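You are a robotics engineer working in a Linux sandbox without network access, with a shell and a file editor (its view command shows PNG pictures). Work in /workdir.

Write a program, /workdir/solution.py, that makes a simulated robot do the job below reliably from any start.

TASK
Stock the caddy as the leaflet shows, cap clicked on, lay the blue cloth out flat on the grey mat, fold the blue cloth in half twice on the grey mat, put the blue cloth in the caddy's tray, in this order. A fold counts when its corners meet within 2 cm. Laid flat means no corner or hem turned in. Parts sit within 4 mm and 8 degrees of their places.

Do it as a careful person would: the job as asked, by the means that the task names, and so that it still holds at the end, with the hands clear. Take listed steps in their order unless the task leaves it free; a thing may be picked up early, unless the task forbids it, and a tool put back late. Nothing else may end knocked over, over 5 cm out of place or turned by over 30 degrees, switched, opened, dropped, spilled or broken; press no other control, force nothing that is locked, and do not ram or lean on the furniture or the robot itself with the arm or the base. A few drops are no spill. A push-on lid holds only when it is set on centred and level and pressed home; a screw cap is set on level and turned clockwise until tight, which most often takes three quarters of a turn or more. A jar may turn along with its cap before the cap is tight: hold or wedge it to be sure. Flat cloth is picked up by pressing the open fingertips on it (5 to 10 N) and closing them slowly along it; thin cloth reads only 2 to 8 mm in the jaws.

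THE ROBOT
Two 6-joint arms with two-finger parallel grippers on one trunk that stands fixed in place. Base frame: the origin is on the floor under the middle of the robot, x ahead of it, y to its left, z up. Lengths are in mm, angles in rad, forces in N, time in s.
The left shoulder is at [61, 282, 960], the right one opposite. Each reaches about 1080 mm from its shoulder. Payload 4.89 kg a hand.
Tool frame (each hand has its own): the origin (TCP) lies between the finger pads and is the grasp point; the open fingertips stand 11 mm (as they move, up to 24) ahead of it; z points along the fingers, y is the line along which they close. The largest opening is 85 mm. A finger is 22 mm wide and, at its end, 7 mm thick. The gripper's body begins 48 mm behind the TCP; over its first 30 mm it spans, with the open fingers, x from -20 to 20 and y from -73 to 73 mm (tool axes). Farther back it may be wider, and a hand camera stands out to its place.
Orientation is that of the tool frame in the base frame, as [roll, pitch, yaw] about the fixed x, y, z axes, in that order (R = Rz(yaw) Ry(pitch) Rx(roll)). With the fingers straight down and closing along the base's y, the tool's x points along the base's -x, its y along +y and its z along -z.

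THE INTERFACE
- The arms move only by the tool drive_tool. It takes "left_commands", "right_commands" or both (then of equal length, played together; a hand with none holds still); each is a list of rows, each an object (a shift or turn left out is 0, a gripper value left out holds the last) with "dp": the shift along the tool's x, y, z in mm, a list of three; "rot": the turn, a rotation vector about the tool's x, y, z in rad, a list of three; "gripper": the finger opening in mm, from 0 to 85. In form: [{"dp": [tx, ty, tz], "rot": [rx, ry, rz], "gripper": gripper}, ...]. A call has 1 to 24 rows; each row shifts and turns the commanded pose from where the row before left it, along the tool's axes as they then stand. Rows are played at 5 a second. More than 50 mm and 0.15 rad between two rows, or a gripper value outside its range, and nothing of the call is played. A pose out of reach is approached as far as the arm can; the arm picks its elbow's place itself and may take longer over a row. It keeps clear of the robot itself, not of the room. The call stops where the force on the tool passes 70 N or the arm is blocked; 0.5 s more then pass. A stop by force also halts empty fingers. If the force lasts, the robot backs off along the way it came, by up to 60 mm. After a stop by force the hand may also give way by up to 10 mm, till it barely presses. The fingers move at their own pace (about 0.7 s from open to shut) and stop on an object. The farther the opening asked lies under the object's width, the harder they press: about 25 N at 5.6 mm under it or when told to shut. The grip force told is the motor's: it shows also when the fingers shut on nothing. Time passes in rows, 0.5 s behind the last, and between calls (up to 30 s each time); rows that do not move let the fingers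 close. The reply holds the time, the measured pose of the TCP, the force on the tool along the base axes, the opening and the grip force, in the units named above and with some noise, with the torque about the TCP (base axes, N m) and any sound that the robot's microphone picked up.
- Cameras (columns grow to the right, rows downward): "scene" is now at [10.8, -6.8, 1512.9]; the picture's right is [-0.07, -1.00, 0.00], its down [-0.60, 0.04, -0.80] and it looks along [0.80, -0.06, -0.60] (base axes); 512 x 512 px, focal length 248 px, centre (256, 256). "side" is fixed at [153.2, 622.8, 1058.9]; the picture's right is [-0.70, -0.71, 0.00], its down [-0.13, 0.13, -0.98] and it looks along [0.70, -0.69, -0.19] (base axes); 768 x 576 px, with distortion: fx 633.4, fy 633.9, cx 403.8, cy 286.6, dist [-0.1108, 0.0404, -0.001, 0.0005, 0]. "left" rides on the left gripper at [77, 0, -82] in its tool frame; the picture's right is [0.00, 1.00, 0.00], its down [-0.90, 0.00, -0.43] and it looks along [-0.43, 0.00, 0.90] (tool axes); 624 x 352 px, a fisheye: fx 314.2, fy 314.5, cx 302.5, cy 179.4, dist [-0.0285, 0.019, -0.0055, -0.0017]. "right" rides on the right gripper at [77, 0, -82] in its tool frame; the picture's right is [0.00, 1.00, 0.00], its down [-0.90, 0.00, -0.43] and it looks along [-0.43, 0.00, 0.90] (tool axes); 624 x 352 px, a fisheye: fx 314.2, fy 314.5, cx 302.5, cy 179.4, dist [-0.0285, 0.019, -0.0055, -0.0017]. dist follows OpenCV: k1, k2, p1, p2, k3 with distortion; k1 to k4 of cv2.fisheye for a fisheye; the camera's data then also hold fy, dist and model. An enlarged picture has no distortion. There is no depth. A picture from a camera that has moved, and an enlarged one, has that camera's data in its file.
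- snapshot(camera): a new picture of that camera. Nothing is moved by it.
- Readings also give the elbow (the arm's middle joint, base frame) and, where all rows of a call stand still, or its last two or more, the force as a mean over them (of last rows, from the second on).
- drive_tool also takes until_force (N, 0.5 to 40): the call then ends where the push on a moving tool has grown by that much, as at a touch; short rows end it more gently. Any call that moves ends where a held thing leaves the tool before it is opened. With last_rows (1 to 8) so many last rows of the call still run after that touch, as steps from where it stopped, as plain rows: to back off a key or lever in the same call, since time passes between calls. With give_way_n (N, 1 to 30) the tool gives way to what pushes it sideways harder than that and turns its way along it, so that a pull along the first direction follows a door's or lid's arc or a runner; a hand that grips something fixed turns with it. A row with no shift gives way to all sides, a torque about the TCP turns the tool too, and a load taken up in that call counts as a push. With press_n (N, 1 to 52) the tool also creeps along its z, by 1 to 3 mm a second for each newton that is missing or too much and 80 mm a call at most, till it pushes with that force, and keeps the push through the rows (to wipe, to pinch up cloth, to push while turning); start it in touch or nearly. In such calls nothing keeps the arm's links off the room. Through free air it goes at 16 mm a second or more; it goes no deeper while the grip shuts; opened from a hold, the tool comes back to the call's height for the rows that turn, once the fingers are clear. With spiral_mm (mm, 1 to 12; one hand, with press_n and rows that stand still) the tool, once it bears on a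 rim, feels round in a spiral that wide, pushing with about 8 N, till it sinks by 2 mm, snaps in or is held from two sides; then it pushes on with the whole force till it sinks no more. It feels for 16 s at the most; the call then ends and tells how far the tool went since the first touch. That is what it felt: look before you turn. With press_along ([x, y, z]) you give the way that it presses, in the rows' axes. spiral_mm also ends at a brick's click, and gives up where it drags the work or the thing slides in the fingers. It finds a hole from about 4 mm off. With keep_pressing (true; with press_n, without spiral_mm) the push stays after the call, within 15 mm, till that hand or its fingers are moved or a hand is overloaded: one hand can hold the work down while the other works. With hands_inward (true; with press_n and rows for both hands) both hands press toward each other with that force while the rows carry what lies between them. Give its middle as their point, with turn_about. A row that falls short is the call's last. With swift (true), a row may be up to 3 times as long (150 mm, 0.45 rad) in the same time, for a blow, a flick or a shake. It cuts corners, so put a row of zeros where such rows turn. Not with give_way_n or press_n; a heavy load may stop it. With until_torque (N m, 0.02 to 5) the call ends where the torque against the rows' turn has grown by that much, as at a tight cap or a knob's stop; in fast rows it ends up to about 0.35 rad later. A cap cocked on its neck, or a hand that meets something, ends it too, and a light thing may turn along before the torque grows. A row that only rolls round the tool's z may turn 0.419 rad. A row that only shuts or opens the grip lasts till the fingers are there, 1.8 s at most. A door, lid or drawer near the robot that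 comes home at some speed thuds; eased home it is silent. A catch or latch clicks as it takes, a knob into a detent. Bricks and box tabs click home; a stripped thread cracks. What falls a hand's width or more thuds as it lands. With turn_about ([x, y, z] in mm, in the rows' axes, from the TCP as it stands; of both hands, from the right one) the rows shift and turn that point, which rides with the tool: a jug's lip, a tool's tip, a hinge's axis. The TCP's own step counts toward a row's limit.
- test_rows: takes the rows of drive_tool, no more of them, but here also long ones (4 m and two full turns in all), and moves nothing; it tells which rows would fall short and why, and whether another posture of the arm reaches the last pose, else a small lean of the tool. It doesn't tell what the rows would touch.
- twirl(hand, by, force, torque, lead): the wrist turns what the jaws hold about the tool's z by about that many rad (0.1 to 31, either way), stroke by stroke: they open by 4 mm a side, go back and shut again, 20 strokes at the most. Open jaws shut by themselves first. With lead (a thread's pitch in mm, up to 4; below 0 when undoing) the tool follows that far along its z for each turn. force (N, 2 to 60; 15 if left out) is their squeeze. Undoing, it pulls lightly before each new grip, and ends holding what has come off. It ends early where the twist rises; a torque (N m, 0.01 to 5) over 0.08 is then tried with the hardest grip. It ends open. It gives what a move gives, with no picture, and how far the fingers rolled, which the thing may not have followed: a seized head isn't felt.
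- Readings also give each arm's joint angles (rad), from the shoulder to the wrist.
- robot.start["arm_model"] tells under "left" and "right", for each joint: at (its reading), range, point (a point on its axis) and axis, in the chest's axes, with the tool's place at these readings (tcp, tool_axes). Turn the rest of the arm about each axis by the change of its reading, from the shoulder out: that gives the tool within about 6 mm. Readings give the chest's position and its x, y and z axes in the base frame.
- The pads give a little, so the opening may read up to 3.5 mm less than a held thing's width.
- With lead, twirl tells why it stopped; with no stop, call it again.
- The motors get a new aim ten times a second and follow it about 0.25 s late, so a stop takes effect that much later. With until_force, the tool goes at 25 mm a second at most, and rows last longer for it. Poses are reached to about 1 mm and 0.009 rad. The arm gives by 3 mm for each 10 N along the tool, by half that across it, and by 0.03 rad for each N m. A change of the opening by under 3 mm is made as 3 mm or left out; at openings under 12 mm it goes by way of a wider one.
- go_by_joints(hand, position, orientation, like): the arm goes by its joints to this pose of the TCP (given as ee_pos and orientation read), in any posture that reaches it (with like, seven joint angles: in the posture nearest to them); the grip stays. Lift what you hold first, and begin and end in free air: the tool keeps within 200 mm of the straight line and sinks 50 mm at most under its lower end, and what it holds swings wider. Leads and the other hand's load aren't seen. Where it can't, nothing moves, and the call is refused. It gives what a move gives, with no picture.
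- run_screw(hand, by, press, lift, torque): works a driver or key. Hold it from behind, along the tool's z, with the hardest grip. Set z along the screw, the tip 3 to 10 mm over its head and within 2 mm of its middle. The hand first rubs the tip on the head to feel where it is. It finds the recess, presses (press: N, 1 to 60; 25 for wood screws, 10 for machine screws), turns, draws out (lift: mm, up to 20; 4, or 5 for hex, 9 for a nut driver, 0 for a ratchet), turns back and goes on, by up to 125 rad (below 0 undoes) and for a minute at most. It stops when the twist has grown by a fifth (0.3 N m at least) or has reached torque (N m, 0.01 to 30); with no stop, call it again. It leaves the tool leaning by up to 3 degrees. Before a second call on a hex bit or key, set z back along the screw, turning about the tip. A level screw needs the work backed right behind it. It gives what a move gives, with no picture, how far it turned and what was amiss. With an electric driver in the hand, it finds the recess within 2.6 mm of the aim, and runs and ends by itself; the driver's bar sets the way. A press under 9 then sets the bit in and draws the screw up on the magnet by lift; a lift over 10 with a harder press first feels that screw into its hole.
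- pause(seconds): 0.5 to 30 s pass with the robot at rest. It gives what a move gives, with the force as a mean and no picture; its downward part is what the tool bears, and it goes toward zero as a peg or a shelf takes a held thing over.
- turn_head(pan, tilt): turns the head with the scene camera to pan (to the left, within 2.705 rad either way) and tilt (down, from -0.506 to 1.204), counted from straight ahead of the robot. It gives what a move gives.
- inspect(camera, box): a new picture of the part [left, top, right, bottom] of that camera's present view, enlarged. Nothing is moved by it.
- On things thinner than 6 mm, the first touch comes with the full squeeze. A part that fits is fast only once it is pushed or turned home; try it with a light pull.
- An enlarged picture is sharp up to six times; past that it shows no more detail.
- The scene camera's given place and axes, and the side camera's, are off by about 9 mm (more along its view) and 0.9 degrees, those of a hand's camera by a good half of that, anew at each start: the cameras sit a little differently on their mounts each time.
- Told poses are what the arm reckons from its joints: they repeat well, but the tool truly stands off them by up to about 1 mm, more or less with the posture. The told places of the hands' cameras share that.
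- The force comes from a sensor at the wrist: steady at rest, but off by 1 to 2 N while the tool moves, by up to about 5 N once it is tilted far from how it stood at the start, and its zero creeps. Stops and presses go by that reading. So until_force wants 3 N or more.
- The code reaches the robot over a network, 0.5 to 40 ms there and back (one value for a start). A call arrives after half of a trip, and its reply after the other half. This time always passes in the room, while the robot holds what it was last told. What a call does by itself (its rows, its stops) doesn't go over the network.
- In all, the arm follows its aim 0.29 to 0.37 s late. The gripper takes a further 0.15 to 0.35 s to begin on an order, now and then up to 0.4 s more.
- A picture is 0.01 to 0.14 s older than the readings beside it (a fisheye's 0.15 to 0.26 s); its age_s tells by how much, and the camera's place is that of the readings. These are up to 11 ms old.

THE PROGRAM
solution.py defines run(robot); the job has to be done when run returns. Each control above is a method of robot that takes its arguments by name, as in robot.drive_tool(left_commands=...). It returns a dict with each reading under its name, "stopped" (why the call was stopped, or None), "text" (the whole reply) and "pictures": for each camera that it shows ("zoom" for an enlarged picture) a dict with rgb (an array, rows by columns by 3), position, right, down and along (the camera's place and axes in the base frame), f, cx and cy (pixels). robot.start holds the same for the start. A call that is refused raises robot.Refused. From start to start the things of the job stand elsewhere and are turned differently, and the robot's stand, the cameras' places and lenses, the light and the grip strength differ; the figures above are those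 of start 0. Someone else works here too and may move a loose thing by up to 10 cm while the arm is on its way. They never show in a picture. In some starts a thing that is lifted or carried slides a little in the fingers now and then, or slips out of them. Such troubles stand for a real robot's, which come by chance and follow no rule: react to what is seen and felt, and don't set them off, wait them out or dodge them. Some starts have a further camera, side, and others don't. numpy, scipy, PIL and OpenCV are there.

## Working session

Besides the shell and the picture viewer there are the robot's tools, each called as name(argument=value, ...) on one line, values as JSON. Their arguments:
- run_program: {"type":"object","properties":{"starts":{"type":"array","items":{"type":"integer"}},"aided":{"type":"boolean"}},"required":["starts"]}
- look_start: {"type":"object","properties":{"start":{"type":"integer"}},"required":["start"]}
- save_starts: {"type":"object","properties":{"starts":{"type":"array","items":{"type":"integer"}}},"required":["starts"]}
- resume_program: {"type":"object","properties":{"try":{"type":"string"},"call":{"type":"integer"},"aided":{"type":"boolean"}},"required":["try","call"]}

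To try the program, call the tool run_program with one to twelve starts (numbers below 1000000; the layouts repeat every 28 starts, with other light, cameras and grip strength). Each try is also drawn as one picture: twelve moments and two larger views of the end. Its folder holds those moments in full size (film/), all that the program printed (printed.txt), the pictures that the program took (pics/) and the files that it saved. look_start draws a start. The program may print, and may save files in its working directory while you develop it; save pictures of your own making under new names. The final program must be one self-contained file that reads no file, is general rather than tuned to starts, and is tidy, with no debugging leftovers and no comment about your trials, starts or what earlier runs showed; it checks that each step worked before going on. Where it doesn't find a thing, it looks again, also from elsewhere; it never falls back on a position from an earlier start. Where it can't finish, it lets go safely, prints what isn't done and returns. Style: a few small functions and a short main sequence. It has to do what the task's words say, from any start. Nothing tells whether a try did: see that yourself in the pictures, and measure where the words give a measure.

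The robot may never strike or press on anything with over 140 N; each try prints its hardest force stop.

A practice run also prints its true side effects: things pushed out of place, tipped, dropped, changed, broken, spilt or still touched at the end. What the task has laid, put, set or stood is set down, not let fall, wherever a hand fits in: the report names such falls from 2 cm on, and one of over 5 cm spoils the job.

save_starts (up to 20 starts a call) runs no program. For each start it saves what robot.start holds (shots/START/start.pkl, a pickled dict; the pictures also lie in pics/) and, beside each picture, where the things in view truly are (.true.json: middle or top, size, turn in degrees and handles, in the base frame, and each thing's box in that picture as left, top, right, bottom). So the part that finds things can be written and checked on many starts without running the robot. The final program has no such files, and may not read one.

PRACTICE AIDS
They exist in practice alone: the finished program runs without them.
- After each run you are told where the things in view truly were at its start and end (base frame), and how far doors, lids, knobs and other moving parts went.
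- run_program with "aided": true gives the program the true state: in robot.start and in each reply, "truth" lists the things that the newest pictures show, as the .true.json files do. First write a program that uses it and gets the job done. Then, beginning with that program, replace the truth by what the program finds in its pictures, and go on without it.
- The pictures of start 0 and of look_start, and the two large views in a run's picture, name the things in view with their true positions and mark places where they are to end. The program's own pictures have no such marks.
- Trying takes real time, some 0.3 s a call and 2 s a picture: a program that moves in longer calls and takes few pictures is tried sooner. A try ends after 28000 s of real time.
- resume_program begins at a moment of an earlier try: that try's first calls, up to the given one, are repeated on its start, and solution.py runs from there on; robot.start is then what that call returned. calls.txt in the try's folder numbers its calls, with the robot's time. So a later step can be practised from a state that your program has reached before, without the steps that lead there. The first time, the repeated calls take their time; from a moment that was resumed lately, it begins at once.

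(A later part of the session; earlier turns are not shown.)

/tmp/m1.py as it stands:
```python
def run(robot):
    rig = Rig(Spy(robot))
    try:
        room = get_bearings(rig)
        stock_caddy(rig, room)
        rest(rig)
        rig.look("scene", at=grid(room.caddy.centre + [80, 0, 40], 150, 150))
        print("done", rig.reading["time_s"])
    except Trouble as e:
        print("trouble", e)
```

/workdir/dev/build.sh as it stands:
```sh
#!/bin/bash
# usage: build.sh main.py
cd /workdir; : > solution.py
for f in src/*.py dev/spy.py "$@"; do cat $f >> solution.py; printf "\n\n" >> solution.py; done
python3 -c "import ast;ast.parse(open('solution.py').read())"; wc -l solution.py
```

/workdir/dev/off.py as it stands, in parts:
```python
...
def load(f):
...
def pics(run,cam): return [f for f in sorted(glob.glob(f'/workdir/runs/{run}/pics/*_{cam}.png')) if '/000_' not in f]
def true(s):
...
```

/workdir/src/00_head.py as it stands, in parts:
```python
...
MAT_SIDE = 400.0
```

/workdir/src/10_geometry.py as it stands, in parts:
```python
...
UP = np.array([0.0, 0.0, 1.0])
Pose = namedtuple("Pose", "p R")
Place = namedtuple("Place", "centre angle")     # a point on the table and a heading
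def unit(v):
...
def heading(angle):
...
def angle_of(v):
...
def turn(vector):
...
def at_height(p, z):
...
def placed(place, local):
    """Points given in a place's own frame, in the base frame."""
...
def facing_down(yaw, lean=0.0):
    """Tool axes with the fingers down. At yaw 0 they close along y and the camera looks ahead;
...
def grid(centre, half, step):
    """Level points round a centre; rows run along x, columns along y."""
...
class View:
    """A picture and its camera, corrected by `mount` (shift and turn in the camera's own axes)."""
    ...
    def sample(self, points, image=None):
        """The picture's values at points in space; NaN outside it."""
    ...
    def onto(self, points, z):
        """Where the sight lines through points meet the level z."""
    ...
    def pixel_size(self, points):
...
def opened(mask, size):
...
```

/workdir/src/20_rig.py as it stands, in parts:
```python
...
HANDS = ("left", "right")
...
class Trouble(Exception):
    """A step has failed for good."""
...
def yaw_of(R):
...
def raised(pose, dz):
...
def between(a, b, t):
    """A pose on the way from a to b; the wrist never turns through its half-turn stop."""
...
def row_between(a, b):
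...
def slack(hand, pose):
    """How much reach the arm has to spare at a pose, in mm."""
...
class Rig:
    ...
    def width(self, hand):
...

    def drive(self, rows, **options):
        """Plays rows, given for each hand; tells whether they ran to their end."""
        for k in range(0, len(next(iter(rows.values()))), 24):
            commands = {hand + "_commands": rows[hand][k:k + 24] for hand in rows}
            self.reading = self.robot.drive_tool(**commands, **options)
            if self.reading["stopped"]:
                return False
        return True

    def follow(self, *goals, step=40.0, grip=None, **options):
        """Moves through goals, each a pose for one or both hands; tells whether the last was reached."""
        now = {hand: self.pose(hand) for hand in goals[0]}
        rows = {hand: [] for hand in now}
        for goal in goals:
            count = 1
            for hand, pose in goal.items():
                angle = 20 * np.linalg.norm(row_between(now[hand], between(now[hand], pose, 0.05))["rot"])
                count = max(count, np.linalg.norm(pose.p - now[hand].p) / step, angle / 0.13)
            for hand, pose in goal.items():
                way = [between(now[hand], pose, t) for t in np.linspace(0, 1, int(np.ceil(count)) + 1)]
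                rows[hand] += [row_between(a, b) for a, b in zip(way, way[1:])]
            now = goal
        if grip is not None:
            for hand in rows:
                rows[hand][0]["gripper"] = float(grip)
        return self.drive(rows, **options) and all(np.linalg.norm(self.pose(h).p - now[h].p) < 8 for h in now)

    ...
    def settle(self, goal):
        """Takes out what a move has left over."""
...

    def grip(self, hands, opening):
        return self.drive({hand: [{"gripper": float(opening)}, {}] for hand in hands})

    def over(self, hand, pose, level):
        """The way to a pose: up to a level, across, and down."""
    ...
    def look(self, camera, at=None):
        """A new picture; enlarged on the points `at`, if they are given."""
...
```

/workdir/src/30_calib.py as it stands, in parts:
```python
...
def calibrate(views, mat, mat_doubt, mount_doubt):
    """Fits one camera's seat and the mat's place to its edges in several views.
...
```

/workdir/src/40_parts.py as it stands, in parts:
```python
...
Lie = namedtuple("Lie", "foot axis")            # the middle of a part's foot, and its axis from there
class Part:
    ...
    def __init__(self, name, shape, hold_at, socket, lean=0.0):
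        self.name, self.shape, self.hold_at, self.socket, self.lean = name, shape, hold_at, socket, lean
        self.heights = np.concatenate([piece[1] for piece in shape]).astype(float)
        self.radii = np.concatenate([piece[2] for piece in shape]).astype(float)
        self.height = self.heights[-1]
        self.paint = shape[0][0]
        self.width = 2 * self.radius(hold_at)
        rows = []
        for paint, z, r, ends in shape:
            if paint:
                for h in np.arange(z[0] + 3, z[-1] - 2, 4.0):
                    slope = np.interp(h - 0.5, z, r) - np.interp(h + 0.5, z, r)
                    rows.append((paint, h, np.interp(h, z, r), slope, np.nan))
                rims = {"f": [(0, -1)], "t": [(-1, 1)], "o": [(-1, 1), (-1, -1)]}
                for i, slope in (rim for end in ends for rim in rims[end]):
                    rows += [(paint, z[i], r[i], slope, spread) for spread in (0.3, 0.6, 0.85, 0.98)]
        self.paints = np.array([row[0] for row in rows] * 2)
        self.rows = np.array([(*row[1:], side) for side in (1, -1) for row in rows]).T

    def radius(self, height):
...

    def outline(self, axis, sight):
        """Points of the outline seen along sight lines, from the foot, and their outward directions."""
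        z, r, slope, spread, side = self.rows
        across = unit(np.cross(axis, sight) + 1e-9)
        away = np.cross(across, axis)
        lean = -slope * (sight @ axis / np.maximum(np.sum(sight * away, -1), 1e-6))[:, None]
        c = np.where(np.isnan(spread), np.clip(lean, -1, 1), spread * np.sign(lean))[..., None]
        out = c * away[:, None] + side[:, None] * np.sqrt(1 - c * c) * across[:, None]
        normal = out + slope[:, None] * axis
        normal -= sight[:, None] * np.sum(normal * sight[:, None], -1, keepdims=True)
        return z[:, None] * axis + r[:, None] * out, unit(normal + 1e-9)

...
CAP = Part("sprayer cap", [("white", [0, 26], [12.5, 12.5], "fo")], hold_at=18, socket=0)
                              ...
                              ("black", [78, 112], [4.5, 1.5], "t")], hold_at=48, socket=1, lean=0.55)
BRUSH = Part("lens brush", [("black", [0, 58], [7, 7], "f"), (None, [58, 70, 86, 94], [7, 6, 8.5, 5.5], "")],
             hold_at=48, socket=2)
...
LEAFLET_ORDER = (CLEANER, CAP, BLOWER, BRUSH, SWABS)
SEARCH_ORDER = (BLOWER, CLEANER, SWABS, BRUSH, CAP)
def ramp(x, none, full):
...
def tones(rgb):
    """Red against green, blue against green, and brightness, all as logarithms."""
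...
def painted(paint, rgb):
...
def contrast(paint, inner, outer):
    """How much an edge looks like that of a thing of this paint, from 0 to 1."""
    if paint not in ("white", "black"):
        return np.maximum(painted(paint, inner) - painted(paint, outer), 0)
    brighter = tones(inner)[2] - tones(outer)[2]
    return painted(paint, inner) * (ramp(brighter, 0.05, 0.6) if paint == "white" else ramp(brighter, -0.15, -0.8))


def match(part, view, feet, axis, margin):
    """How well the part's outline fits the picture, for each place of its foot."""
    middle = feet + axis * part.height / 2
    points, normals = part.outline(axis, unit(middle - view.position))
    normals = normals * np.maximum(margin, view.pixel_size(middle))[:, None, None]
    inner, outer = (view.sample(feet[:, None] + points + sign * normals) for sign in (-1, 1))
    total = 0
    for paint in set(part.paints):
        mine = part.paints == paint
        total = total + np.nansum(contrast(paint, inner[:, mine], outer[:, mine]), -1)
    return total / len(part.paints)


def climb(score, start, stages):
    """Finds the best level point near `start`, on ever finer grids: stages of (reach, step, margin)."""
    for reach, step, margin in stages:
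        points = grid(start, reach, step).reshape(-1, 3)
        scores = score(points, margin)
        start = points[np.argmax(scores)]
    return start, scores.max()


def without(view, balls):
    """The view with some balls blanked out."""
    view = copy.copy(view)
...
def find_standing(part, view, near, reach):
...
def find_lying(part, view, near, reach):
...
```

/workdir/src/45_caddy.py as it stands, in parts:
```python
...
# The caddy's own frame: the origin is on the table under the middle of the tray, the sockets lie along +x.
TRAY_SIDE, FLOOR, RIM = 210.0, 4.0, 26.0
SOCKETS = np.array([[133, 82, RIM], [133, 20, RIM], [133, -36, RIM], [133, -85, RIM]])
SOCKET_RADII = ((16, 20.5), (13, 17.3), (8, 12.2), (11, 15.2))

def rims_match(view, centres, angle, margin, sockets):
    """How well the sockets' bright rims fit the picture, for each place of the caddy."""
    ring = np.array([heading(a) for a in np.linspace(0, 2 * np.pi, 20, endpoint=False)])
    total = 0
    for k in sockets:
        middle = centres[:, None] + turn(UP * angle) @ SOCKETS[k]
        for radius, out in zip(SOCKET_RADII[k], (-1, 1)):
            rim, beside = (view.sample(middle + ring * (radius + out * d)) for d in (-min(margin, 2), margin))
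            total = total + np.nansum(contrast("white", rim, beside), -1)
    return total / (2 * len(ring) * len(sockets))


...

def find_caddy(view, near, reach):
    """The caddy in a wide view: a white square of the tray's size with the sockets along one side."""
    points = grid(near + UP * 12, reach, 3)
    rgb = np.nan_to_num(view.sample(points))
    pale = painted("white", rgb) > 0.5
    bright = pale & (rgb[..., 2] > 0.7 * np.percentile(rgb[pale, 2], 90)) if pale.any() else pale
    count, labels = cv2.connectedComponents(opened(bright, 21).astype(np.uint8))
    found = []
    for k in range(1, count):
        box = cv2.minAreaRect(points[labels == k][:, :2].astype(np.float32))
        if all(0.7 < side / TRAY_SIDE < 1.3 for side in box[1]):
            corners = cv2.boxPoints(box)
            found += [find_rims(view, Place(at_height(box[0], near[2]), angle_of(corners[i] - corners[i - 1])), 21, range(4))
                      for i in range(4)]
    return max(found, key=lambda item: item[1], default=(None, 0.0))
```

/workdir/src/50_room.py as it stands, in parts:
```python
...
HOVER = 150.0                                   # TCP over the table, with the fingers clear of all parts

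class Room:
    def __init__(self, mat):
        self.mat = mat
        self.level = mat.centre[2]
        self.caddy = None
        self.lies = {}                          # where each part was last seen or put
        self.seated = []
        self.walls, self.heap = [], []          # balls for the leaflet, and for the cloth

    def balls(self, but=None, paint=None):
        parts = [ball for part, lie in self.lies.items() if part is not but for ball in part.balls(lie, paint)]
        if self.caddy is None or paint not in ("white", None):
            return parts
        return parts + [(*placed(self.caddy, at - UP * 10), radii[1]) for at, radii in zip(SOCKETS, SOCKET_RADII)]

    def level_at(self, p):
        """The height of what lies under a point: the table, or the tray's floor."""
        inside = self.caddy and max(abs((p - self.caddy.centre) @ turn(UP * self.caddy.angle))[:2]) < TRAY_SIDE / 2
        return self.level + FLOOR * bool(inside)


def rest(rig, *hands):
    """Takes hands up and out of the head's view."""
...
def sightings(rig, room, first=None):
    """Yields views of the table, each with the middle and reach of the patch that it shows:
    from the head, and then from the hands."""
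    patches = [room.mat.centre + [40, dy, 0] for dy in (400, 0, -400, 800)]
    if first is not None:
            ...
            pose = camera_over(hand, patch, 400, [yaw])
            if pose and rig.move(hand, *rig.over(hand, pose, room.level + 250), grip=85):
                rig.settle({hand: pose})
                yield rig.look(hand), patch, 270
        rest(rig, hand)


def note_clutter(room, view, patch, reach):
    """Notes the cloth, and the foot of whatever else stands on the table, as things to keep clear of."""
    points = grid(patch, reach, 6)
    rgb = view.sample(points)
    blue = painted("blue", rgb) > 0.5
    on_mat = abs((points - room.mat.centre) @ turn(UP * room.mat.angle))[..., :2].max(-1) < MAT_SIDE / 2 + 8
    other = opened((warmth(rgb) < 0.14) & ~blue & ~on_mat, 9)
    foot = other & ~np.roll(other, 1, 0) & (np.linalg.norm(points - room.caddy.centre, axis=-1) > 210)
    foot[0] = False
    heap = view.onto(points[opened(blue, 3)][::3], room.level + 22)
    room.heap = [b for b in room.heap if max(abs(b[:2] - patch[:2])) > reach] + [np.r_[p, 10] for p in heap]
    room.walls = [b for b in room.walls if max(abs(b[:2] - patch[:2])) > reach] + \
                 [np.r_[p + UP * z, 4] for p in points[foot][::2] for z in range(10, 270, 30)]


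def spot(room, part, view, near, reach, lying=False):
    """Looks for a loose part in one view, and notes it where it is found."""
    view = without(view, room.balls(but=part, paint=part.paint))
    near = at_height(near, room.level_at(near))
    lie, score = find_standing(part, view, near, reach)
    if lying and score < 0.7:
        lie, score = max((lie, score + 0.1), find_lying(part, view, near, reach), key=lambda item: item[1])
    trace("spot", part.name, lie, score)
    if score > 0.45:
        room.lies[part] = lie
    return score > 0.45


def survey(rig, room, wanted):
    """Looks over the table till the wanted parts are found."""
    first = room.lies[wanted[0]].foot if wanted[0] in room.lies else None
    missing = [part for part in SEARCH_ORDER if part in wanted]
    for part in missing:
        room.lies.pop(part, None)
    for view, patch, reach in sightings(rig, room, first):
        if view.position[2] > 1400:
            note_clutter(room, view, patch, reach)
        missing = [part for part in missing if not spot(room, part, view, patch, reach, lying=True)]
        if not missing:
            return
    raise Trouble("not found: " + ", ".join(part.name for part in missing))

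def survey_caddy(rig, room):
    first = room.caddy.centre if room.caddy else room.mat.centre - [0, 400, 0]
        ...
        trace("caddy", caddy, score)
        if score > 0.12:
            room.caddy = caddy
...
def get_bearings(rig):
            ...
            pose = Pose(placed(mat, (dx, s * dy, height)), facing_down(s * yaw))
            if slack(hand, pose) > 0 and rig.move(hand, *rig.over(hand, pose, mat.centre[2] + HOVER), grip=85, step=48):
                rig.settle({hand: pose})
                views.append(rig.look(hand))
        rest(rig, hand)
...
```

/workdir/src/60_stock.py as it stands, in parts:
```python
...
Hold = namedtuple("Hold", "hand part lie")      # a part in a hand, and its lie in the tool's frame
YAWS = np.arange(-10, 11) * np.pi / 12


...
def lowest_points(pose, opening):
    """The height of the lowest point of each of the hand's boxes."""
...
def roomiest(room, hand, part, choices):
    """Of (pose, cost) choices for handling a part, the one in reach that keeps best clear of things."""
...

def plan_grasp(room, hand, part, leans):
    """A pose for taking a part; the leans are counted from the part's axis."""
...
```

View /workdir/view/a.png

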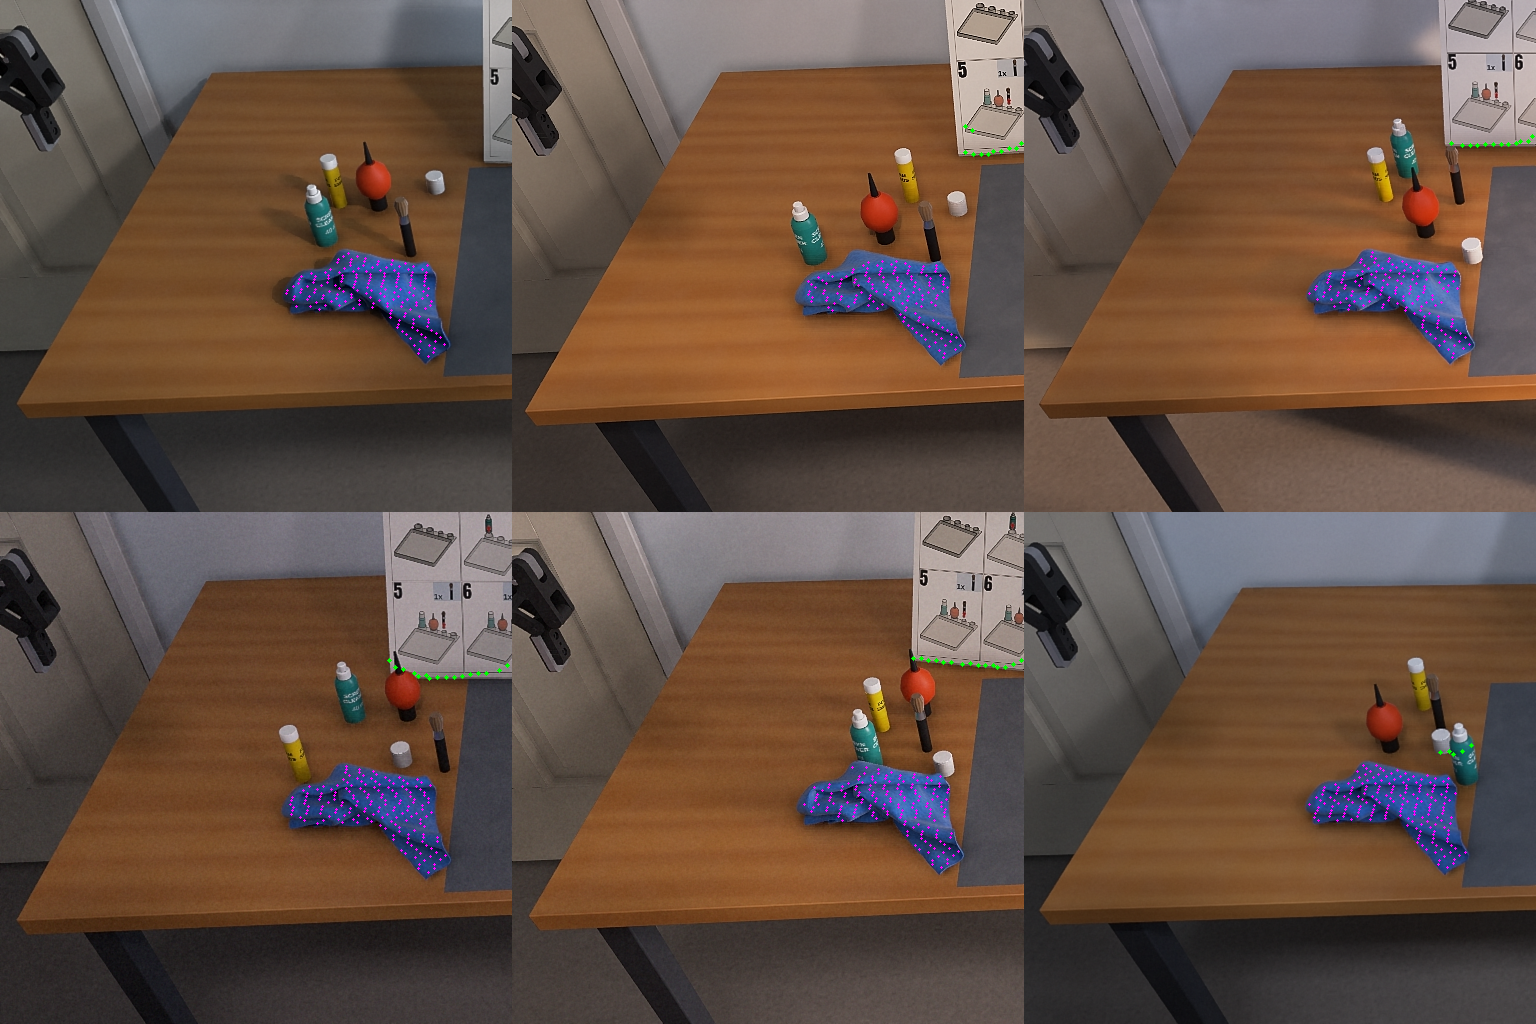

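```bash
cd /workdir; python3 - <<'E'
import re
s=open('src/20_rig.py').read()
a=s.index('    def follow(');b=s.index('    def grip(')
s=s[:a]+'''    def follow(self, *goals, step=40.0, grip=None, exact=False, **options):
        """Moves through goals, each a pose for one or both hands; tells whether the last was reached."""
        now = {hand: self.pose(hand) for hand in goals[0]}
        rows = {hand: [] for hand in now}
        for goal in goals:
            count = 1
            for hand, pose in goal.items():
                angle = 20 * np.linalg.norm(row_between(now[hand], between(now[hand], pose, 0.05))["rot"])
                count = max(count, np.linalg.norm(pose.p - now[hand].p) / step, angle / 0.13)
            for hand, pose in goal.items():
                way = [between(now[hand], pose, t) for t in np.linspace(0, 1, int(np.ceil(count)) + 1)]
                rows[hand] += [row_between(a, b) for a, b in zip(way, way[1:])]
            now = goal
        for hand in rows:
            rows[hand] += [{}] * (3 if exact else 0)
            if grip is not None:
                rows[hand][0]["gripper"] = float(grip)
        if not self.drive(rows, **options):
            return False
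        left = {hand: [row_between(self.pose(hand), pose), {}, {}] for hand, pose in now.items()}
        error = max(max(np.linalg.norm(row["dp"]), 100 * np.linalg.norm(row["rot"])) for row, _, _ in left.values())
        return error < 8 and (not exact or error < 0.5 or self.drive(left))

    def move(self, hand, *poses, **options):
        return self.follow(*({hand: pose} for pose in poses), **options)

'''+s[b:]
s=s.replace('''    def drive(self, rows''','''    def heard_click(self):
        return any(word in str(self.reading.get("heard")) for word in ("snap", "click"))

    def drive(self, rows''')
open('src/20_rig.py','w').write(s)

s=open('src/40_parts.py').read()
s=s.replace('''            if paint:
                for h in np.arange(z[0] + 3, z[-1] - 2, 4.0):
                    slope = np.interp(h - 0.5, z, r) - np.interp(h + 0.5, z, r)
                    rows.append((paint, h, np.interp(h, z, r), slope, np.nan))
                rims = {"f": [(0, -1)], "t": [(-1, 1)], "o": [(-1, 1), (-1, -1)]}
                for i, slope in (rim for end in ends for rim in rims[end]):
                    rows += [(paint, z[i], r[i], slope, spread) for spread in (0.3, 0.6, 0.85, 0.98)]
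''','''            for h in np.arange(z[0] + 3, z[-1] - 2, 4.0):
                slope = np.interp(h - 0.5, z, r) - np.interp(h + 0.5, z, r)
                rows.append((paint, h, np.interp(h, z, r), slope, np.nan))
            rims = {"f": [(0, -1)], "t": [(-1, 1)], "o": [(-1, 1), (-1, -1)]}
            for i, slope in (rim for end in ends for rim in rims[end]):
                rows += [(paint, z[i], r[i], slope, spread) for spread in (0.3, 0.6, 0.85, 0.98)]
''')
s=s.replace('(None, [58, 70, 86, 94], [7, 6, 8.5, 5.5], "")','("any", [58, 70, 86, 94], [7, 6, 8.7, 6], "")')
s=s.replace('''    if paint not in ("white", "black"):
        return np.maximum(painted(paint, inner) - painted(paint, outer), 0)
    brighter = tones(inner)[2] - tones(outer)[2]
    return painted(paint, inner) * (ramp(brighter, 0.05, 0.6) if paint == "white" else ramp(brighter, -0.15, -0.8))
''','''    if paint not in ("white", "black", "any"):
        return np.maximum(painted(paint, inner) - painted(paint, outer), 0)
    redder, bluer, brighter = np.subtract(tones(inner), tones(outer))
    if paint == "any":
        return ramp(abs(redder - bluer) + abs(brighter), 0.1, 0.6)
    return painted(paint, inner) * (ramp(brighter, 0.05, 0.6) if paint == "white" else ramp(brighter, -0.15, -0.65))
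''')
open('src/40_parts.py','w').write(s)

s=open('src/50_room.py').read()
a=s.index('class Room');b=s.index('    def level_at')
s=s[:a]+'''class Room:
    def __init__(self, mat):
        self.mat = mat
        self.level = mat.centre[2]
        self.caddy = None
        self.lies = {}                          # where each loose part was last seen or put
        self.seated = []
        self.walls, self.heap = [], []          # balls for the leaflet, and for the cloth

    def home(self, part):
        """Where a part belongs."""
        return Lie(placed(self.caddy, at_height(SOCKETS[part.socket], FLOOR + CAP_SEAT * (part is CAP))), UP)

    def balls(self, but=None, paint=None):
        """The parts and the sockets as balls; with a paint, only the pieces that have it."""
        lies = {**self.lies, **{part: self.home(part) for part in self.seated}}
        balls = [ball for part, lie in lies.items() if part is not but for ball in part.balls(lie, paint)]
        if paint in ("white", None):
            balls += [(*placed(self.caddy, at - UP * r), r) for at, (_, r) in zip(SOCKETS, SOCKET_RADII)]
        return balls

'''+s[b:]
s=s.replace('''        inside = self.caddy and max(''','''        inside = max(''')
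s=s.replace('''rig.over(hand, pose, room.level + 250), grip=85):
                rig.settle({hand: pose})
''','''rig.over(hand, pose, room.level + 250), grip=85, exact=True):
''')
s=s.replace('''            if slack(hand, pose) > 0 and rig.move(hand, *rig.over(hand, pose, mat.centre[2] + HOVER), grip=85, step=48):
                rig.settle({hand: pose})
''','''            if slack(hand, pose) > 0 and rig.move(hand, *rig.over(hand, pose, mat.centre[2] + HOVER), grip=85, exact=True):
''')
a=s.index('def note_clutter');b=s.index('def survey_caddy')
s=s[:a]+'''def note_clutter(room, view, patch, reach):
    """Notes the cloth, and the foot of the standing leaflet, as things to keep clear of."""
    points = grid(patch + [60, 0, 0], (reach + 60, reach), 6)
    rgb = view.sample(points)
    on_mat = abs((points - room.mat.centre) @ turn(UP * room.mat.angle))[..., :2].max(-1) < MAT_SIDE / 2 + 8
    pale = ndimage.binary_closing((painted("white", rgb) > 0.3) & ~on_mat, iterations=2)
    pale = ndimage.binary_opening(pale, np.ones((25, 6)))
    foot = pale & ~np.roll(pale, 1, 0) & (np.linalg.norm(points - room.caddy.centre, axis=-1) > 210)
    heap = view.onto(points[opened(painted("blue", rgb) > 0.5, 3)][::3], room.level + 22)
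    room.heap = [b for b in room.heap if abs(b[1] - patch[1]) > reach] + [np.r_[p, 10] for p in heap]
    room.walls = [b for b in room.walls if abs(b[1] - patch[1]) > reach] + \\
                 [np.r_[p + UP * z, 4] for p in points[foot][::2] for z in range(10, 270, 30)]


def spot(room, part, view, near, reach, lying=False):
    """Looks for a loose part in one view, and notes it where it is found."""
    view = without(view, room.balls(but=part, paint=part.paint))
    near = at_height(near, room.level_at(near))
    lie, score = find_standing(part, view, near, reach)
    if lying and score < 0.6:
        fallen, fit = find_lying(part, view, near, reach)
        lie, score = (fallen, fit) if fit > score + 0.15 else (lie, score)
    trace("spot", part.name, lie, score)
    if score > 0.45:
        room.lies[part] = lie
    return score > 0.45


def survey(rig, room):
    """Looks over the table till all loose parts are found."""
    missing = [part for part in SEARCH_ORDER if part not in room.seated]
    room.lies.clear()
    for view, patch, reach in sightings(rig, room):
        if view.position[2] > 1400:
            note_clutter(room, view, patch, reach)
        missing = [part for part in missing if not spot(room, part, view, patch, reach, lying=True)]
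        if not missing:
            return


'''+s[b:]
open('src/50_room.py','w').write(s)
s=open('src/45_caddy.py').read()
s=s.replace('TRAY_SIDE, FLOOR, RIM = 210.0, 4.0, 26.0','TRAY_SIDE, FLOOR, RIM = 210.0, 4.0, 26.0\nCAP_SEAT = 72.0                                 # the cap\'s mouth over the cleaner\'s foot')
a=s.index('def rims_match');b=s.index('def find_caddy')
s=s[:a]+'''def rims_match(view, centres, angle, margin):
    """How well the sockets' bright rims fit the picture, for each place of the caddy: 1 for each that fits fully."""
    ring = np.array([heading(a) for a in np.linspace(0, 2 * np.pi, 20, endpoint=False)])
    total = 0
    for socket, radii in zip(SOCKETS, SOCKET_RADII):
        middle = centres[:, None] + turn(UP * angle) @ socket
        for radius, out in zip(radii, (-1, 1)):
            rim, beside = (view.sample(middle + ring * (radius + out * d)) for d in (-min(margin, 2), margin))
            total = total + np.nansum(contrast("white", rim, beside), -1)
    return total / (2 * len(ring))


def find_rims(view, caddy, reach, socket=1):
    """The caddy's place by its sockets' rims, searched round one of them, and how well they fit."""
    pivot = at_height(SOCKETS[socket], 0)
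    near, angle = placed(caddy, pivot), caddy.angle
    swing = min(12, reach // 4)
    for turns, stage in ((np.arange(-swing, swing + 1) * 0.04, (reach, 3, 3.0)),
                         (np.arange(-4, 5) * 0.008, (3, 1, 1.5)), (np.arange(-1, 2) * 0.004, (1, 0.25, 0.8))):
        found = [(*climb(lambda at, margin: rims_match(view, at - turn(UP * a) @ pivot, a, margin), near, [stage]), a)
                 for a in angle + turns]
        near, score, angle = max(found, key=lambda item: item[1])
    return Place(near - turn(UP * angle) @ pivot, angle), score


'''+s[b:]
s=s.replace(', 21, range(4))',', 21)')
open('src/45_caddy.py','w').write(s)
s=open('src/50_room.py').read()
s=s.replace('if score > 0.12:','if score > 0.6:')
open('src/50_room.py','w').write(s)

s=open('src/60_stock.py').read()
a=s.index('def plan_grasp')
s=s[:a]+'''def plan_grasp(rig, room, hand, part, leans):
    """A pose for taking a part; the leans are counted from the part's axis."""
    lie = room.lies[part]
    frame = turn(UP * angle_of(lie.axis)) @ turn([0, np.arccos(lie.axis[2]), 0])
    point, choices = lie.foot + lie.axis * part.hold_at, []
    for lean in leans:
        for yaw in YAWS if lie.axis[2] > 0.9 else (0, np.pi):
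            R = frame @ facing_down(yaw, lean)
            pose = Pose(point - 8 * R[:, 2], R)
            sunk = room.level_at(point) + 2.5 - lowest_points(pose, part.width + 18)[0]
            twist = abs(yaw_of(R) - yaw_of(rig.pose(hand).R))
            if sunk < 18:
                choices.append((raised(pose, max(sunk, 0)), 8 * abs(lean) + 3 * (lean < 0) + 2 * twist))
    return roomiest(room, hand, part, choices)


def upright_poses(hold, foot, yaws):
    """Poses of the hand that stand the held part on a point."""
    across = np.array([0.0, 1.0, 0.0])
    R = np.array([np.cross(across, hold.lie.axis), across, hold.lie.axis])
    return [Pose(foot - turn(UP * yaw) @ R @ hold.lie.foot, turn(UP * yaw) @ R) for yaw in yaws]


def close_look(rig, room, hand, part):
    """Finds a part, and its neighbours, with the camera of the hand that hovers over it."""
    lie = room.lies[part]
    view = rig.look(hand, at=grid(lie.foot + lie.axis * part.height / 2, 80, 80))
    for other, place in list(room.lies.items()):
        if other is not part and place.axis[2] > 0.9 and np.linalg.norm(place.foot - lie.foot) < 110:
            spot(room, other, view, place.foot, 6)
    if lie.axis[2] > 0.9 and spot(room, part, view, lie.foot, 9):
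        return True
    near = lie.foot + lie.axis * part.hold_at
    return spot(room, part, view, near, 60, lying=True) or spot(room, part, rig.look(hand), near, 150, lying=True)


def take(rig, room, hand, part, leans):
    """Grips a part; returns the hold, or None if the part has to be looked for again."""
    opening, hover = part.width + 18, None
    rest(rig, *(other for other in HANDS if other != hand))
    for _ in range(4):
        grasp = plan_grasp(rig, room, hand, part, leans)
        if grasp is None:
            return None
        last, hover = hover, Pose(at_height(grasp.p, room.level + HOVER), grasp.R)
        if last and np.linalg.norm(last.p - hover.p) < 12 and np.allclose(last.R, hover.R, atol=0.3):
            break
        rig.move(hand, *rig.over(hand, hover, hover.p[2]), grip=opening, exact=True)
        if not close_look(rig, room, hand, part):
            return None
    else:
        return None
    trace("grasp", hand, part.name, grasp.p, yaw_of(grasp.R), grasp.R[2])
    rig.move(hand, hover, exact=True)
    if rig.move(hand, grasp, step=5, until_force=8, exact=True):
        rig.grip([hand], 0)
        if 0.65 * part.width < rig.width(hand) < part.width + 3:
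            now, lie = rig.pose(hand), room.lies.pop(part)
            return Hold(hand, part, Lie((lie.foot - now.p) @ now.R * [1, 0, 1], unit(lie.axis @ now.R * [1, 0, 1])))
    let_go(rig, room, hand, opening)
    return None


def let_go(rig, room, hand, opening):
    rig.grip([hand], opening)
    now = rig.pose(hand)
    rig.move(hand, raised(now, 30), Pose(at_height(now.p, max(room.level + HOVER, now.p[2] + 60)), now.R),
             step=20, exact=True)


def holding(rig, hold):
    return rig.width(hold.hand) > 0.6 * hold.part.width and "left the tool" not in str(rig.reading["stopped"])


def carry(rig, room, hold, goal, above):
    """Carries a part to over a pose, no higher than the things on the way need."""
    start, foot = rig.pose(hold.hand), goal.p + goal.R @ hold.lie.foot
    way = np.linspace(start.p, goal.p, 30)
    tops = [z + r for *xy, z, r in room.balls() + room.heap if np.linalg.norm(way[:, :2] - xy, axis=1).min() < r + 90]
    level = goal.p[2] + max(above, max(tops, default=0) + 15 - foot[2])
    rig.move(hold.hand, Pose(at_height(start.p, level), start.R), Pose(at_height(goal.p, level), goal.R),
             step=25, exact=True)
    return holding(rig, hold)


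def lower(rig, hold, goal, force):
    """Lowers the held part till it touches; tells how far over the goal that was, or None if it is lost."""
    rig.move(hold.hand, Pose(at_height(goal.p, rig.pose(hold.hand).p[2]), goal.R), exact=True)
    if holding(rig, hold):
        rig.move(hold.hand, raised(goal, -12 - 0.6 * force), step=5, until_force=force)
    return rig.pose(hold.hand).p[2] - goal.p[2] if holding(rig, hold) else None


def free_spot(room):
    """A place on the mat that both hands reach, well away from the other parts."""
    spots = [placed(room.mat, (dx, dy, 0)) for dx in (-40, -120, 20) for dy in (20, -70, 110)]
    things = np.array([ball[:3] for ball in room.balls() + room.heap])
    return max(spots, key=lambda p: min(100, np.linalg.norm((things - p)[:, :2], axis=1).min()))


def stand_on_mat(rig, room, hold):
    """Stands the held part on the mat and lets go; tells whether it got there."""
    foot, now = free_spot(room), rig.pose(hold.hand)
    choices = [(pose, abs(yaw_of(pose.R) - yaw_of(now.R))) for pose in upright_poses(hold, foot, YAWS)]
    goal = roomiest(room, hold.hand, hold.part, choices) or max(choices, key=lambda c: slack(hold.hand, c[0]))[0]
    arrived = carry(rig, room, hold, goal, 35) and lower(rig, hold, goal, 4) is not None
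    trace("stand", arrived, rig.pose(hold.hand).p - goal.p)
    room.lies[hold.part] = Lie(foot, UP)
    let_go(rig, room, hold.hand, hold.part.width + 18)
    return arrived


def check_caddy(rig, room, socket):
    """Measures the caddy's place by its sockets, with the right hand's camera."""
    needed = 0.25 + 0.3 * (4 - len({part.socket for part in room.seated}))
    for at, reach in ((grid(placed(room.caddy, SOCKETS[socket]), 90, 90), 9), (None, 120)):
        caddy, score = find_rims(rig.look("right", at=at), room.caddy, reach, socket)
        trace("rims", caddy, score, needed)
        if score > needed:
            room.caddy = caddy
            return True
    return False


def push_home(rig, hold, goal):
    """Lowers a part into its socket, or the cap onto the cleaner, feeling for the way in if need be."""
    cap = hold.part is CAP
    gap = lower(rig, hold, goal, 8)
    trace("gap", gap)
    if gap is not None and gap > (6 if cap else 14):
        rig.drive({hold.hand: [{}, {}]}, press_n=9, spiral_mm=5)
        gap = rig.pose(hold.hand).p[2] - goal.p[2] if holding(rig, hold) else None
        trace("gap after spiral", gap)
    if gap is None or gap > 14 or not cap:
        return gap is not None and gap <= 14
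    for force in (20, 30):
        if not rig.heard_click():
            rig.move(hold.hand, raised(rig.pose(hold.hand), -force), step=2, until_force=force)
    return rig.heard_click()


def seat(rig, room, hold):
    """Takes the held part to its place in the caddy; where that fails, it goes back on the mat."""
    part = hold.part

    def goal():
        return upright_poses(hold, room.home(part).foot, [room.caddy.angle + np.pi / 2])[0]

    for _ in range(3):
        aim = goal()
        if not carry(rig, room, hold, aim, 55 if part is CAP else 90) or not check_caddy(rig, room, part.socket):
            break
        if np.linalg.norm(goal().p - aim.p) < 10 and push_home(rig, hold, goal()):
            let_go(rig, room, hold.hand, part.width + 14)
            room.seated.append(part)
            return True
        if not holding(rig, hold):
            break
    if holding(rig, hold):
        stand_on_mat(rig, room, hold)
    else:
        let_go(rig, room, hold.hand, part.width + 14)
    return False


def fetch(rig, room, part):
    """Moves a part, or else the nearest one that is in its way, to the middle of the mat."""
    foot = room.lies[part].foot
    for mover in sorted(room.lies, key=lambda other: np.linalg.norm(room.lies[other].foot - foot)):
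        leans = [lean for lean in LEANS if abs(lean) >= mover.lean]
        for hand in HANDS if room.lies[mover].foot[1] > 0 else HANDS[::-1]:
            if plan_grasp(rig, room, hand, mover, leans):
                hold = take(rig, room, hand, mover, leans)
                return hold is not None and stand_on_mat(rig, room, hold)
    return False


def stock_part(rig, room, part):
    """Brings one part to its place; what the right hand can't take as it stands goes by way of the mat."""
    for _ in range(10):
        if part not in room.lies:
            went_well = False
        elif room.lies[part].axis[2] > 0.9 and plan_grasp(rig, room, "right", part, [part.lean]):
            hold = take(rig, room, "right", part, [part.lean])
            if hold and seat(rig, room, hold):
                return
            went_well = False
        else:
            went_well = fetch(rig, room, part)
        if not went_well:
            survey_caddy(rig, room)
            survey(rig, room)
    raise Trouble("the " + part.name + " is not in its place")


def stock_caddy(rig, room):
    survey_caddy(rig, room)
    survey(rig, room)
    for part in LEAFLET_ORDER:
        stock_part(rig, room, part)
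'''
s=s.replace("YAWS = np.arange(-10, 11) * np.pi / 12","YAWS = np.arange(-10, 11) * np.pi / 12\nLEANS = (0, 0.3, 0.55, 0.8, 1.0, -0.3, -0.55, -0.8, -1.0)")
open('src/60_stock.py','w').write(s)
E
dev/build.sh /tmp/m1.py; python3 /tmp/c8.py >/dev/null; python3 /tmp/c7.py | grep -n None; cat > /tmp/c9.py <<'E'
exec(open('/workdir/dev/off.py').read())
def trace(*a): print('   ',a[1],a[2].foot,a[2].axis,round(a[3],2))
for s in (0,2,3,6,8,20):
    fs=pics(f'011_start{s}','zoom')
    ms,_,n2=calibrate([View(load(fs[0]),Z)],Place(np.array([825,-50,740.]),0.),[.3,.3,.3,0.001],(9,0.016))
    v=View(load(fs[2]),ms); T=true(s)
    room=Room(Place(np.array([825,-50,740.]),0.)); room.caddy=Place(np.array([775,-372,740.]),0.)
    note_clutter(room,v,np.array([865,350,740.]),270); print(s,len(room.walls)//9, find_caddy(View(load(fs[1]),ms),np.array([865,-450,740.]),270))
    t=time.time()
    def trace(*a): print('   %s %s %.2f'%(a[1][:6],(a[2].foot-T[a[1]]['centre'])[:2],a[3]),'' if a[2].axis[2]>0.9 else 'LYING',end='')
    for p in SEARCH_ORDER: spot(room,p,v,np.array([865,350,740.]),270,True)
    print(round(time.time()-t,1))
    def trace(*a): print('   %s %s %.2f'%(a[1][:6],a[2].foot[:2].round(),a[3]),'' if a[2].axis[2]>0.9 else 'L',end='')
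    t=time.time()
    for p in SEARCH_ORDER: spot(room,p,View(load(fs[1]),ms),np.array([865,-450,740.]),270,True)
    print(round(time.time()-t,1))
E
python3 /tmp/c9.py
```

```text
1021 solution.py
0 4 (Place(centre=array([ 774.67, -372.22,  740.  ]), angle=np.float64(-0.004)), np.float32(2.2390358))
   dust b [-1.    0.25] 0.81    screen [2.25 1.  ] 0.81    swab t [0.75 0.25] 0.77    lens b [-0.75  0.75] 0.94    spraye [-0.5 -1.5] 0.70 4.7
   dust b [1028. -269.] 0.33    screen [ 838. -261.] 0.18    swab t [ 836. -377.] 0.18    lens b [1079. -208.] 0.49    spraye [1003. -280.] 0.37 40.6
2 8 (Place(centre=array([ 774.92, -371.72,  740.  ]), angle=np.float64(-0.004)), np.float32(2.4718966))
   dust b [-0.5   0.75] 0.69    screen [2.5 2. ] 0.73    swab t [1.  0.5] 0.78    lens b [2.75 0.25] 0.64    spraye [0.  0.5] 0.70 5.5
   dust b [1057. -207.] 0.28    screen [ 837. -269.] 0.19    swab t [ 840. -421.] 0.17    lens b [1074. -222.] 0.35    spraye [1064. -222.] 0.37 38.8
3 12 (Place(centre=array([ 774.17, -371.22,  740.  ]), angle=np.float64(-0.004)), np.float32(2.1629932))
   dust b [-0.5  -0.75] 0.59    screen [2.25 0.75] 0.69    swab t [-0.75 -0.25] 0.75    lens b [2.75 2.25] 0.68    spraye [-0.5  0. ] 0.70 15.8
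   dust b [1014. -711.] 0.28    screen [ 836. -321.] 0.16    swab t [ 605. -420.] 0.10    lens b [ 666. -263.] 0.48 L   spraye [1070. -182.] 0.30 42.2
6 16 (Place(centre=array([ 774.67, -371.22,  740.  ]), angle=np.float64(-0.004)), np.float32(2.3717713))
   dust b [-2.    0.25] 0.83    screen [0.75 0.5 ] 0.80    swab t [ 0.25 -0.5 ] 0.77    lens b [-1.   0.5] 0.73    spraye [-0.5  0. ] 0.73 5.0
   dust b [1002. -714.] 0.26    screen [ 834. -420.] 0.21    swab t [ 968. -693.] 0.20    lens b [1042. -704.] 0.34    spraye [ 672. -463.] 0.30 38.2
8 14 (Place(centre=array([ 774.67, -371.22,  740.  ]), angle=np.float64(-0.004)), np.float32(2.3360066))
   dust b [ 0.  -0.5] 0.73    screen [2.25 0.75] 0.65    swab t [-1.5  -1.75] 0.72    lens b [-44.   -10.25] 0.54    spraye [0.75 0.25] 0.71 16.0
   dust b [1106. -734.] 0.38 L   screen [ 838. -260.] 0.16    swab t [ 840. -422.] 0.16    lens b [1124. -720.] 0.34    spraye [ 672. -464.] 0.29 58.7
20 0 (Place(centre=array([ 774.67, -372.22,  740.  ]), angle=np.float64(-0.004)), np.float32(1.9800411))
   dust b [0.75 2.  ] 0.82    screen [2.5  0.75] 0.77    swab t [1.  1.5] 0.78    lens b [5.25 2.75] 0.85    spraye [-1.    1.25] 0.59 14.9
   dust b [ 928. -300.] 0.27    screen [ 838. -270.] 0.17    swab t [1067. -221.] 0.19    lens b [1052. -260.] 0.53    spraye [1013. -335.] 0.42 47.7Traceback (most recent call last):
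  File "/tmp/c7.py", line 10, in <module>
    g=plan_grasp(room,'left',p,leans)
TypeError: plan_grasp() missing 1 required positional argument: 'leans'
```

```bash
cd /workdir; python3 - <<'E'
s=open('src/40_parts.py').read()
s=s.replace('''        self.paints = np.array([row[0] for row in rows] * 2)
        self.rows = np.array([(*row[1:], side) for side in (1, -1) for row in rows]).T
''','''        self.paints = np.array([row[0] for row in rows])
        self.rows = np.array([row[1:] for row in rows])
''')
a=s.index('    def outline(');b=s.index('    def balls(')
s=s[:a]+'''    def outline(self, axis, sight, rows):
        """Points of the outline's two sides seen along sight lines, from the foot, and their outward directions."""
        z, r, slope, spread = self.rows[rows].T[..., None]
        sight = sight[:, None]
        across = unit(np.cross(axis, sight) + 1e-9)
        away = np.cross(across, axis)
        lean = -slope * (sight @ axis / np.maximum(np.sum(sight * away, -1), 1e-6))[..., None]
        c = np.where(np.isnan(spread), np.clip(lean, -1, 1), spread * np.sign(lean))
        out = np.array([c * away + side * np.sqrt(1 - c * c) * across for side in (1, -1)])
        normal = out + slope * axis
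        normal -= sight * np.sum(normal * sight, -1, keepdims=True)
        return z * axis + r * out, unit(normal + 1e-9)

'''+s[b:]
a=s.index('def match(');b=s.index('def climb(')
s=s[:a]+'''def match(part, view, feet, axis, margin):
    """How well the part's outline fits the picture, for each place of its foot, from 0 to 1."""
    def fit(feet, rows):
        middle = feet + axis * part.height / 2
        points, normals = part.outline(axis, unit(middle - view.position), rows)
        normals = normals * np.maximum(margin, view.pixel_size(middle))[:, None, None]
        inner, outer = (view.sample(feet[:, None] + points + sign * normals) for sign in (-1, 1))
        total = 0
        for paint in np.unique(part.paints[rows]):
            mine = part.paints[rows] == paint
            sides = np.nan_to_num(contrast(paint, inner[:, :, mine], outer[:, :, mine]))
            total = total + (sides.mean(0) + sides.min(0)).sum(-1) / 2
        return total / len(part.paints[rows])

    if len(feet) <= 300:
        return fit(feet, slice(None))
    body = np.flatnonzero(np.isnan(part.rows[:, 3]) & (part.paints == part.body))
    likely = np.argsort(fit(feet, body[[0, len(body) // 2, -2]]))[-300:]
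    scores = np.zeros(len(feet))
    scores[likely] = fit(feet[likely], slice(None))
    return scores


'''+s[b:]
s=s.replace('''        self.paint = shape[0][0]
''','''        self.body = next(paint for paint, z, _, _ in shape if z[0] <= hold_at <= z[-1])
''')
open('src/40_parts.py','w').write(s)
s=open('src/50_room.py').read()
s=s.replace('paint=part.paint','paint=part.body')
s=s.replace('''def spot(room, part, view, near, reach, lying=False):''','''def spot(room, part, view, near, reach, lying=False, needed=0.4):''')
s=s.replace('''    if score > 0.45:
        room.lies[part] = lie
    return score > 0.45''','''    if score > needed:
        room.lies[part] = lie
    return score > needed''').replace('score < 0.6:','score < 0.55:')
open('src/50_room.py','w').write(s)
s=open('src/60_stock.py').read()
a=s.index('def close_look(');b=s.index('def take(')
s=s[:a]+'''def close_look(rig, room, hand, part):
    """Finds a part, and its neighbours, with the camera of the hand that hovers over it."""
    lie, wide = room.lies[part], rig.look(hand)
    near = lie.foot + lie.axis * part.hold_at
    for other, place in list(room.lies.items()):
        if other is not part and place.axis[2] > 0.9 and np.linalg.norm(place.foot - lie.foot) < 200:
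            if not spot(room, other, wide, place.foot, 6):
                spot(room, other, wide, place.foot, 110, needed=0.6)
    view = rig.look(hand, at=grid(near, 65, 65))
    return (lie.axis[2] > 0.9 and spot(room, part, view, near, 9) or spot(room, part, view, near, 50, lying=True)
            or spot(room, part, wide, near, 150, lying=True))


'''+s[b:]
open('src/60_stock.py','w').write(s)
E
dev/build.sh /tmp/m1.py; python3 /tmp/c9.py
```

```text
1032 solution.py
0 4 (Place(centre=array([ 774.67, -372.22,  740.  ]), angle=np.float64(-0.004)), np.float32(2.2390358))
   dust b [-1.25  0.25] 0.76    screen [2.   0.75] 0.75    swab t [0.75 0.25] 0.73    lens b [-0.75  0.75] 0.91    spraye [-1.25 -1.75] 0.57 0.6
   dust b [1077. -243.] 0.16    screen [1094. -249.] 0.27 L   swab t [1130. -224.] 0.09    lens b [ 685. -477.] 0.47 L   spraye [1006. -281.] 0.23 6.9
2 8 (Place(centre=array([ 774.92, -371.72,  740.  ]), angle=np.float64(-0.004)), np.float32(2.4718966))
   dust b [2.75 1.5 ] 0.59    screen [2.5 2. ] 0.71    swab t [1.  0.5] 0.74    lens b [2.25 0.  ] 0.54    spraye [0.   0.25] 0.61 2.1
   dust b [1133. -185.] 0.19    screen [ 964. -718.] 0.10    swab t [1135. -230.] 0.14    lens b [1124. -228.] 0.24    spraye [1066. -223.] 0.25 6.9
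3 12 (Place(centre=array([ 774.17, -371.22,  740.  ]), angle=np.float64(-0.004)), np.float32(2.1629932))
   dust b [-0.5  -0.75] 0.54    screen [2.75 0.5 ] 0.64    swab t [0.25 0.  ] 0.71    lens b [2.75 2.25] 0.57    spraye [-0.5 -0.5] 0.59 1.9
   dust b [ 966. -714.] 0.18    screen [ 980. -716.] 0.14    swab t [1138. -191.] 0.09    lens b [ 989. -706.] 0.22    spraye [1068. -182.] 0.18 6.6
6 16 (Place(centre=array([ 774.67, -371.22,  740.  ]), angle=np.float64(-0.004)), np.float32(2.3717713))
   dust b [-2.    0.25] 0.80    screen [1.  0.5] 0.73    swab t [ 0.5 -0.5] 0.74    lens b [-1.   0.5] 0.66    spraye [-0.5  -0.25] 0.62 1.1
   dust b [ 775. -656.] 0.16    screen [ 952. -681.] 0.16    swab t [1139. -655.] 0.02    lens b [1026. -693.] 0.28    spraye [ 658. -276.] 0.12 7.2
8 14 (Place(centre=array([ 774.67, -371.22,  740.  ]), angle=np.float64(-0.004)), np.float32(2.3360066))
   dust b [-0.25 -0.5 ] 0.66    screen [2.25 0.75] 0.59    swab t [-1.5  -1.75] 0.65    lens b [-1.5   0.75] 0.49    spraye [0.75 0.25] 0.58 2.3
   dust b [ 957. -701.] 0.21    screen [ 773. -659.] 0.06    swab t [ 769. -252.] 0.03    lens b [ 927. -281.] 0.43 L   spraye [ 656. -278.] 0.15 6.6
20 0 (Place(centre=array([ 774.67, -372.22,  740.  ]), angle=np.float64(-0.004)), np.float32(1.9800411))
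   dust b [0.75 2.  ] 0.79    screen [2.25 0.75] 0.73    swab t [1.  1.5] 0.74    lens b [5.25 2.75] 0.80    spraye [-1.    1.25] 0.51 2.2
   dust b [ 779. -652.] 0.13    screen [ 979. -724.] 0.14    swab t [1131. -373.] 0.13    lens b [1099. -271.] 0.31    spraye [1013. -335.] 0.27 7.3
```

```bash
cd /workdir; python3 - <<'E'
s=open('src/50_room.py').read()
s=s.replace('''    """Looks for a loose part in one view, and notes it where it is found."""''','''    """Looks for a loose part in one view and notes it; tells how well it fits there, or 0."""''')
s=s.replace('''    return score > needed''','''    return score * (score > needed)''')
a=s.index('def survey(');b=s.index('def survey_caddy')
s=s[:a]+'''def survey(rig, room):
    """Looks over the table till all loose parts are found; the clearest sight of each counts."""
    fits = {part: 0.4 for part in SEARCH_ORDER if part not in room.seated}
    room.lies.clear()
    for count, (view, patch, reach) in enumerate(sightings(rig, room), 1):
        if count <= 4:
            note_clutter(room, view, patch, reach)
        for part, fit in fits.items():
            if fit < 0.55:
                fits[part] = spot(room, part, view, patch, reach, lying=True, needed=fit) or fit
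        if min(fits.values()) > (0.55 if count < 4 else 0.4):
            return


'''+s[b:]
open('src/50_room.py','w').write(s)
E
dev/build.sh /tmp/m1.py
```

```text
1034 solution.py
```

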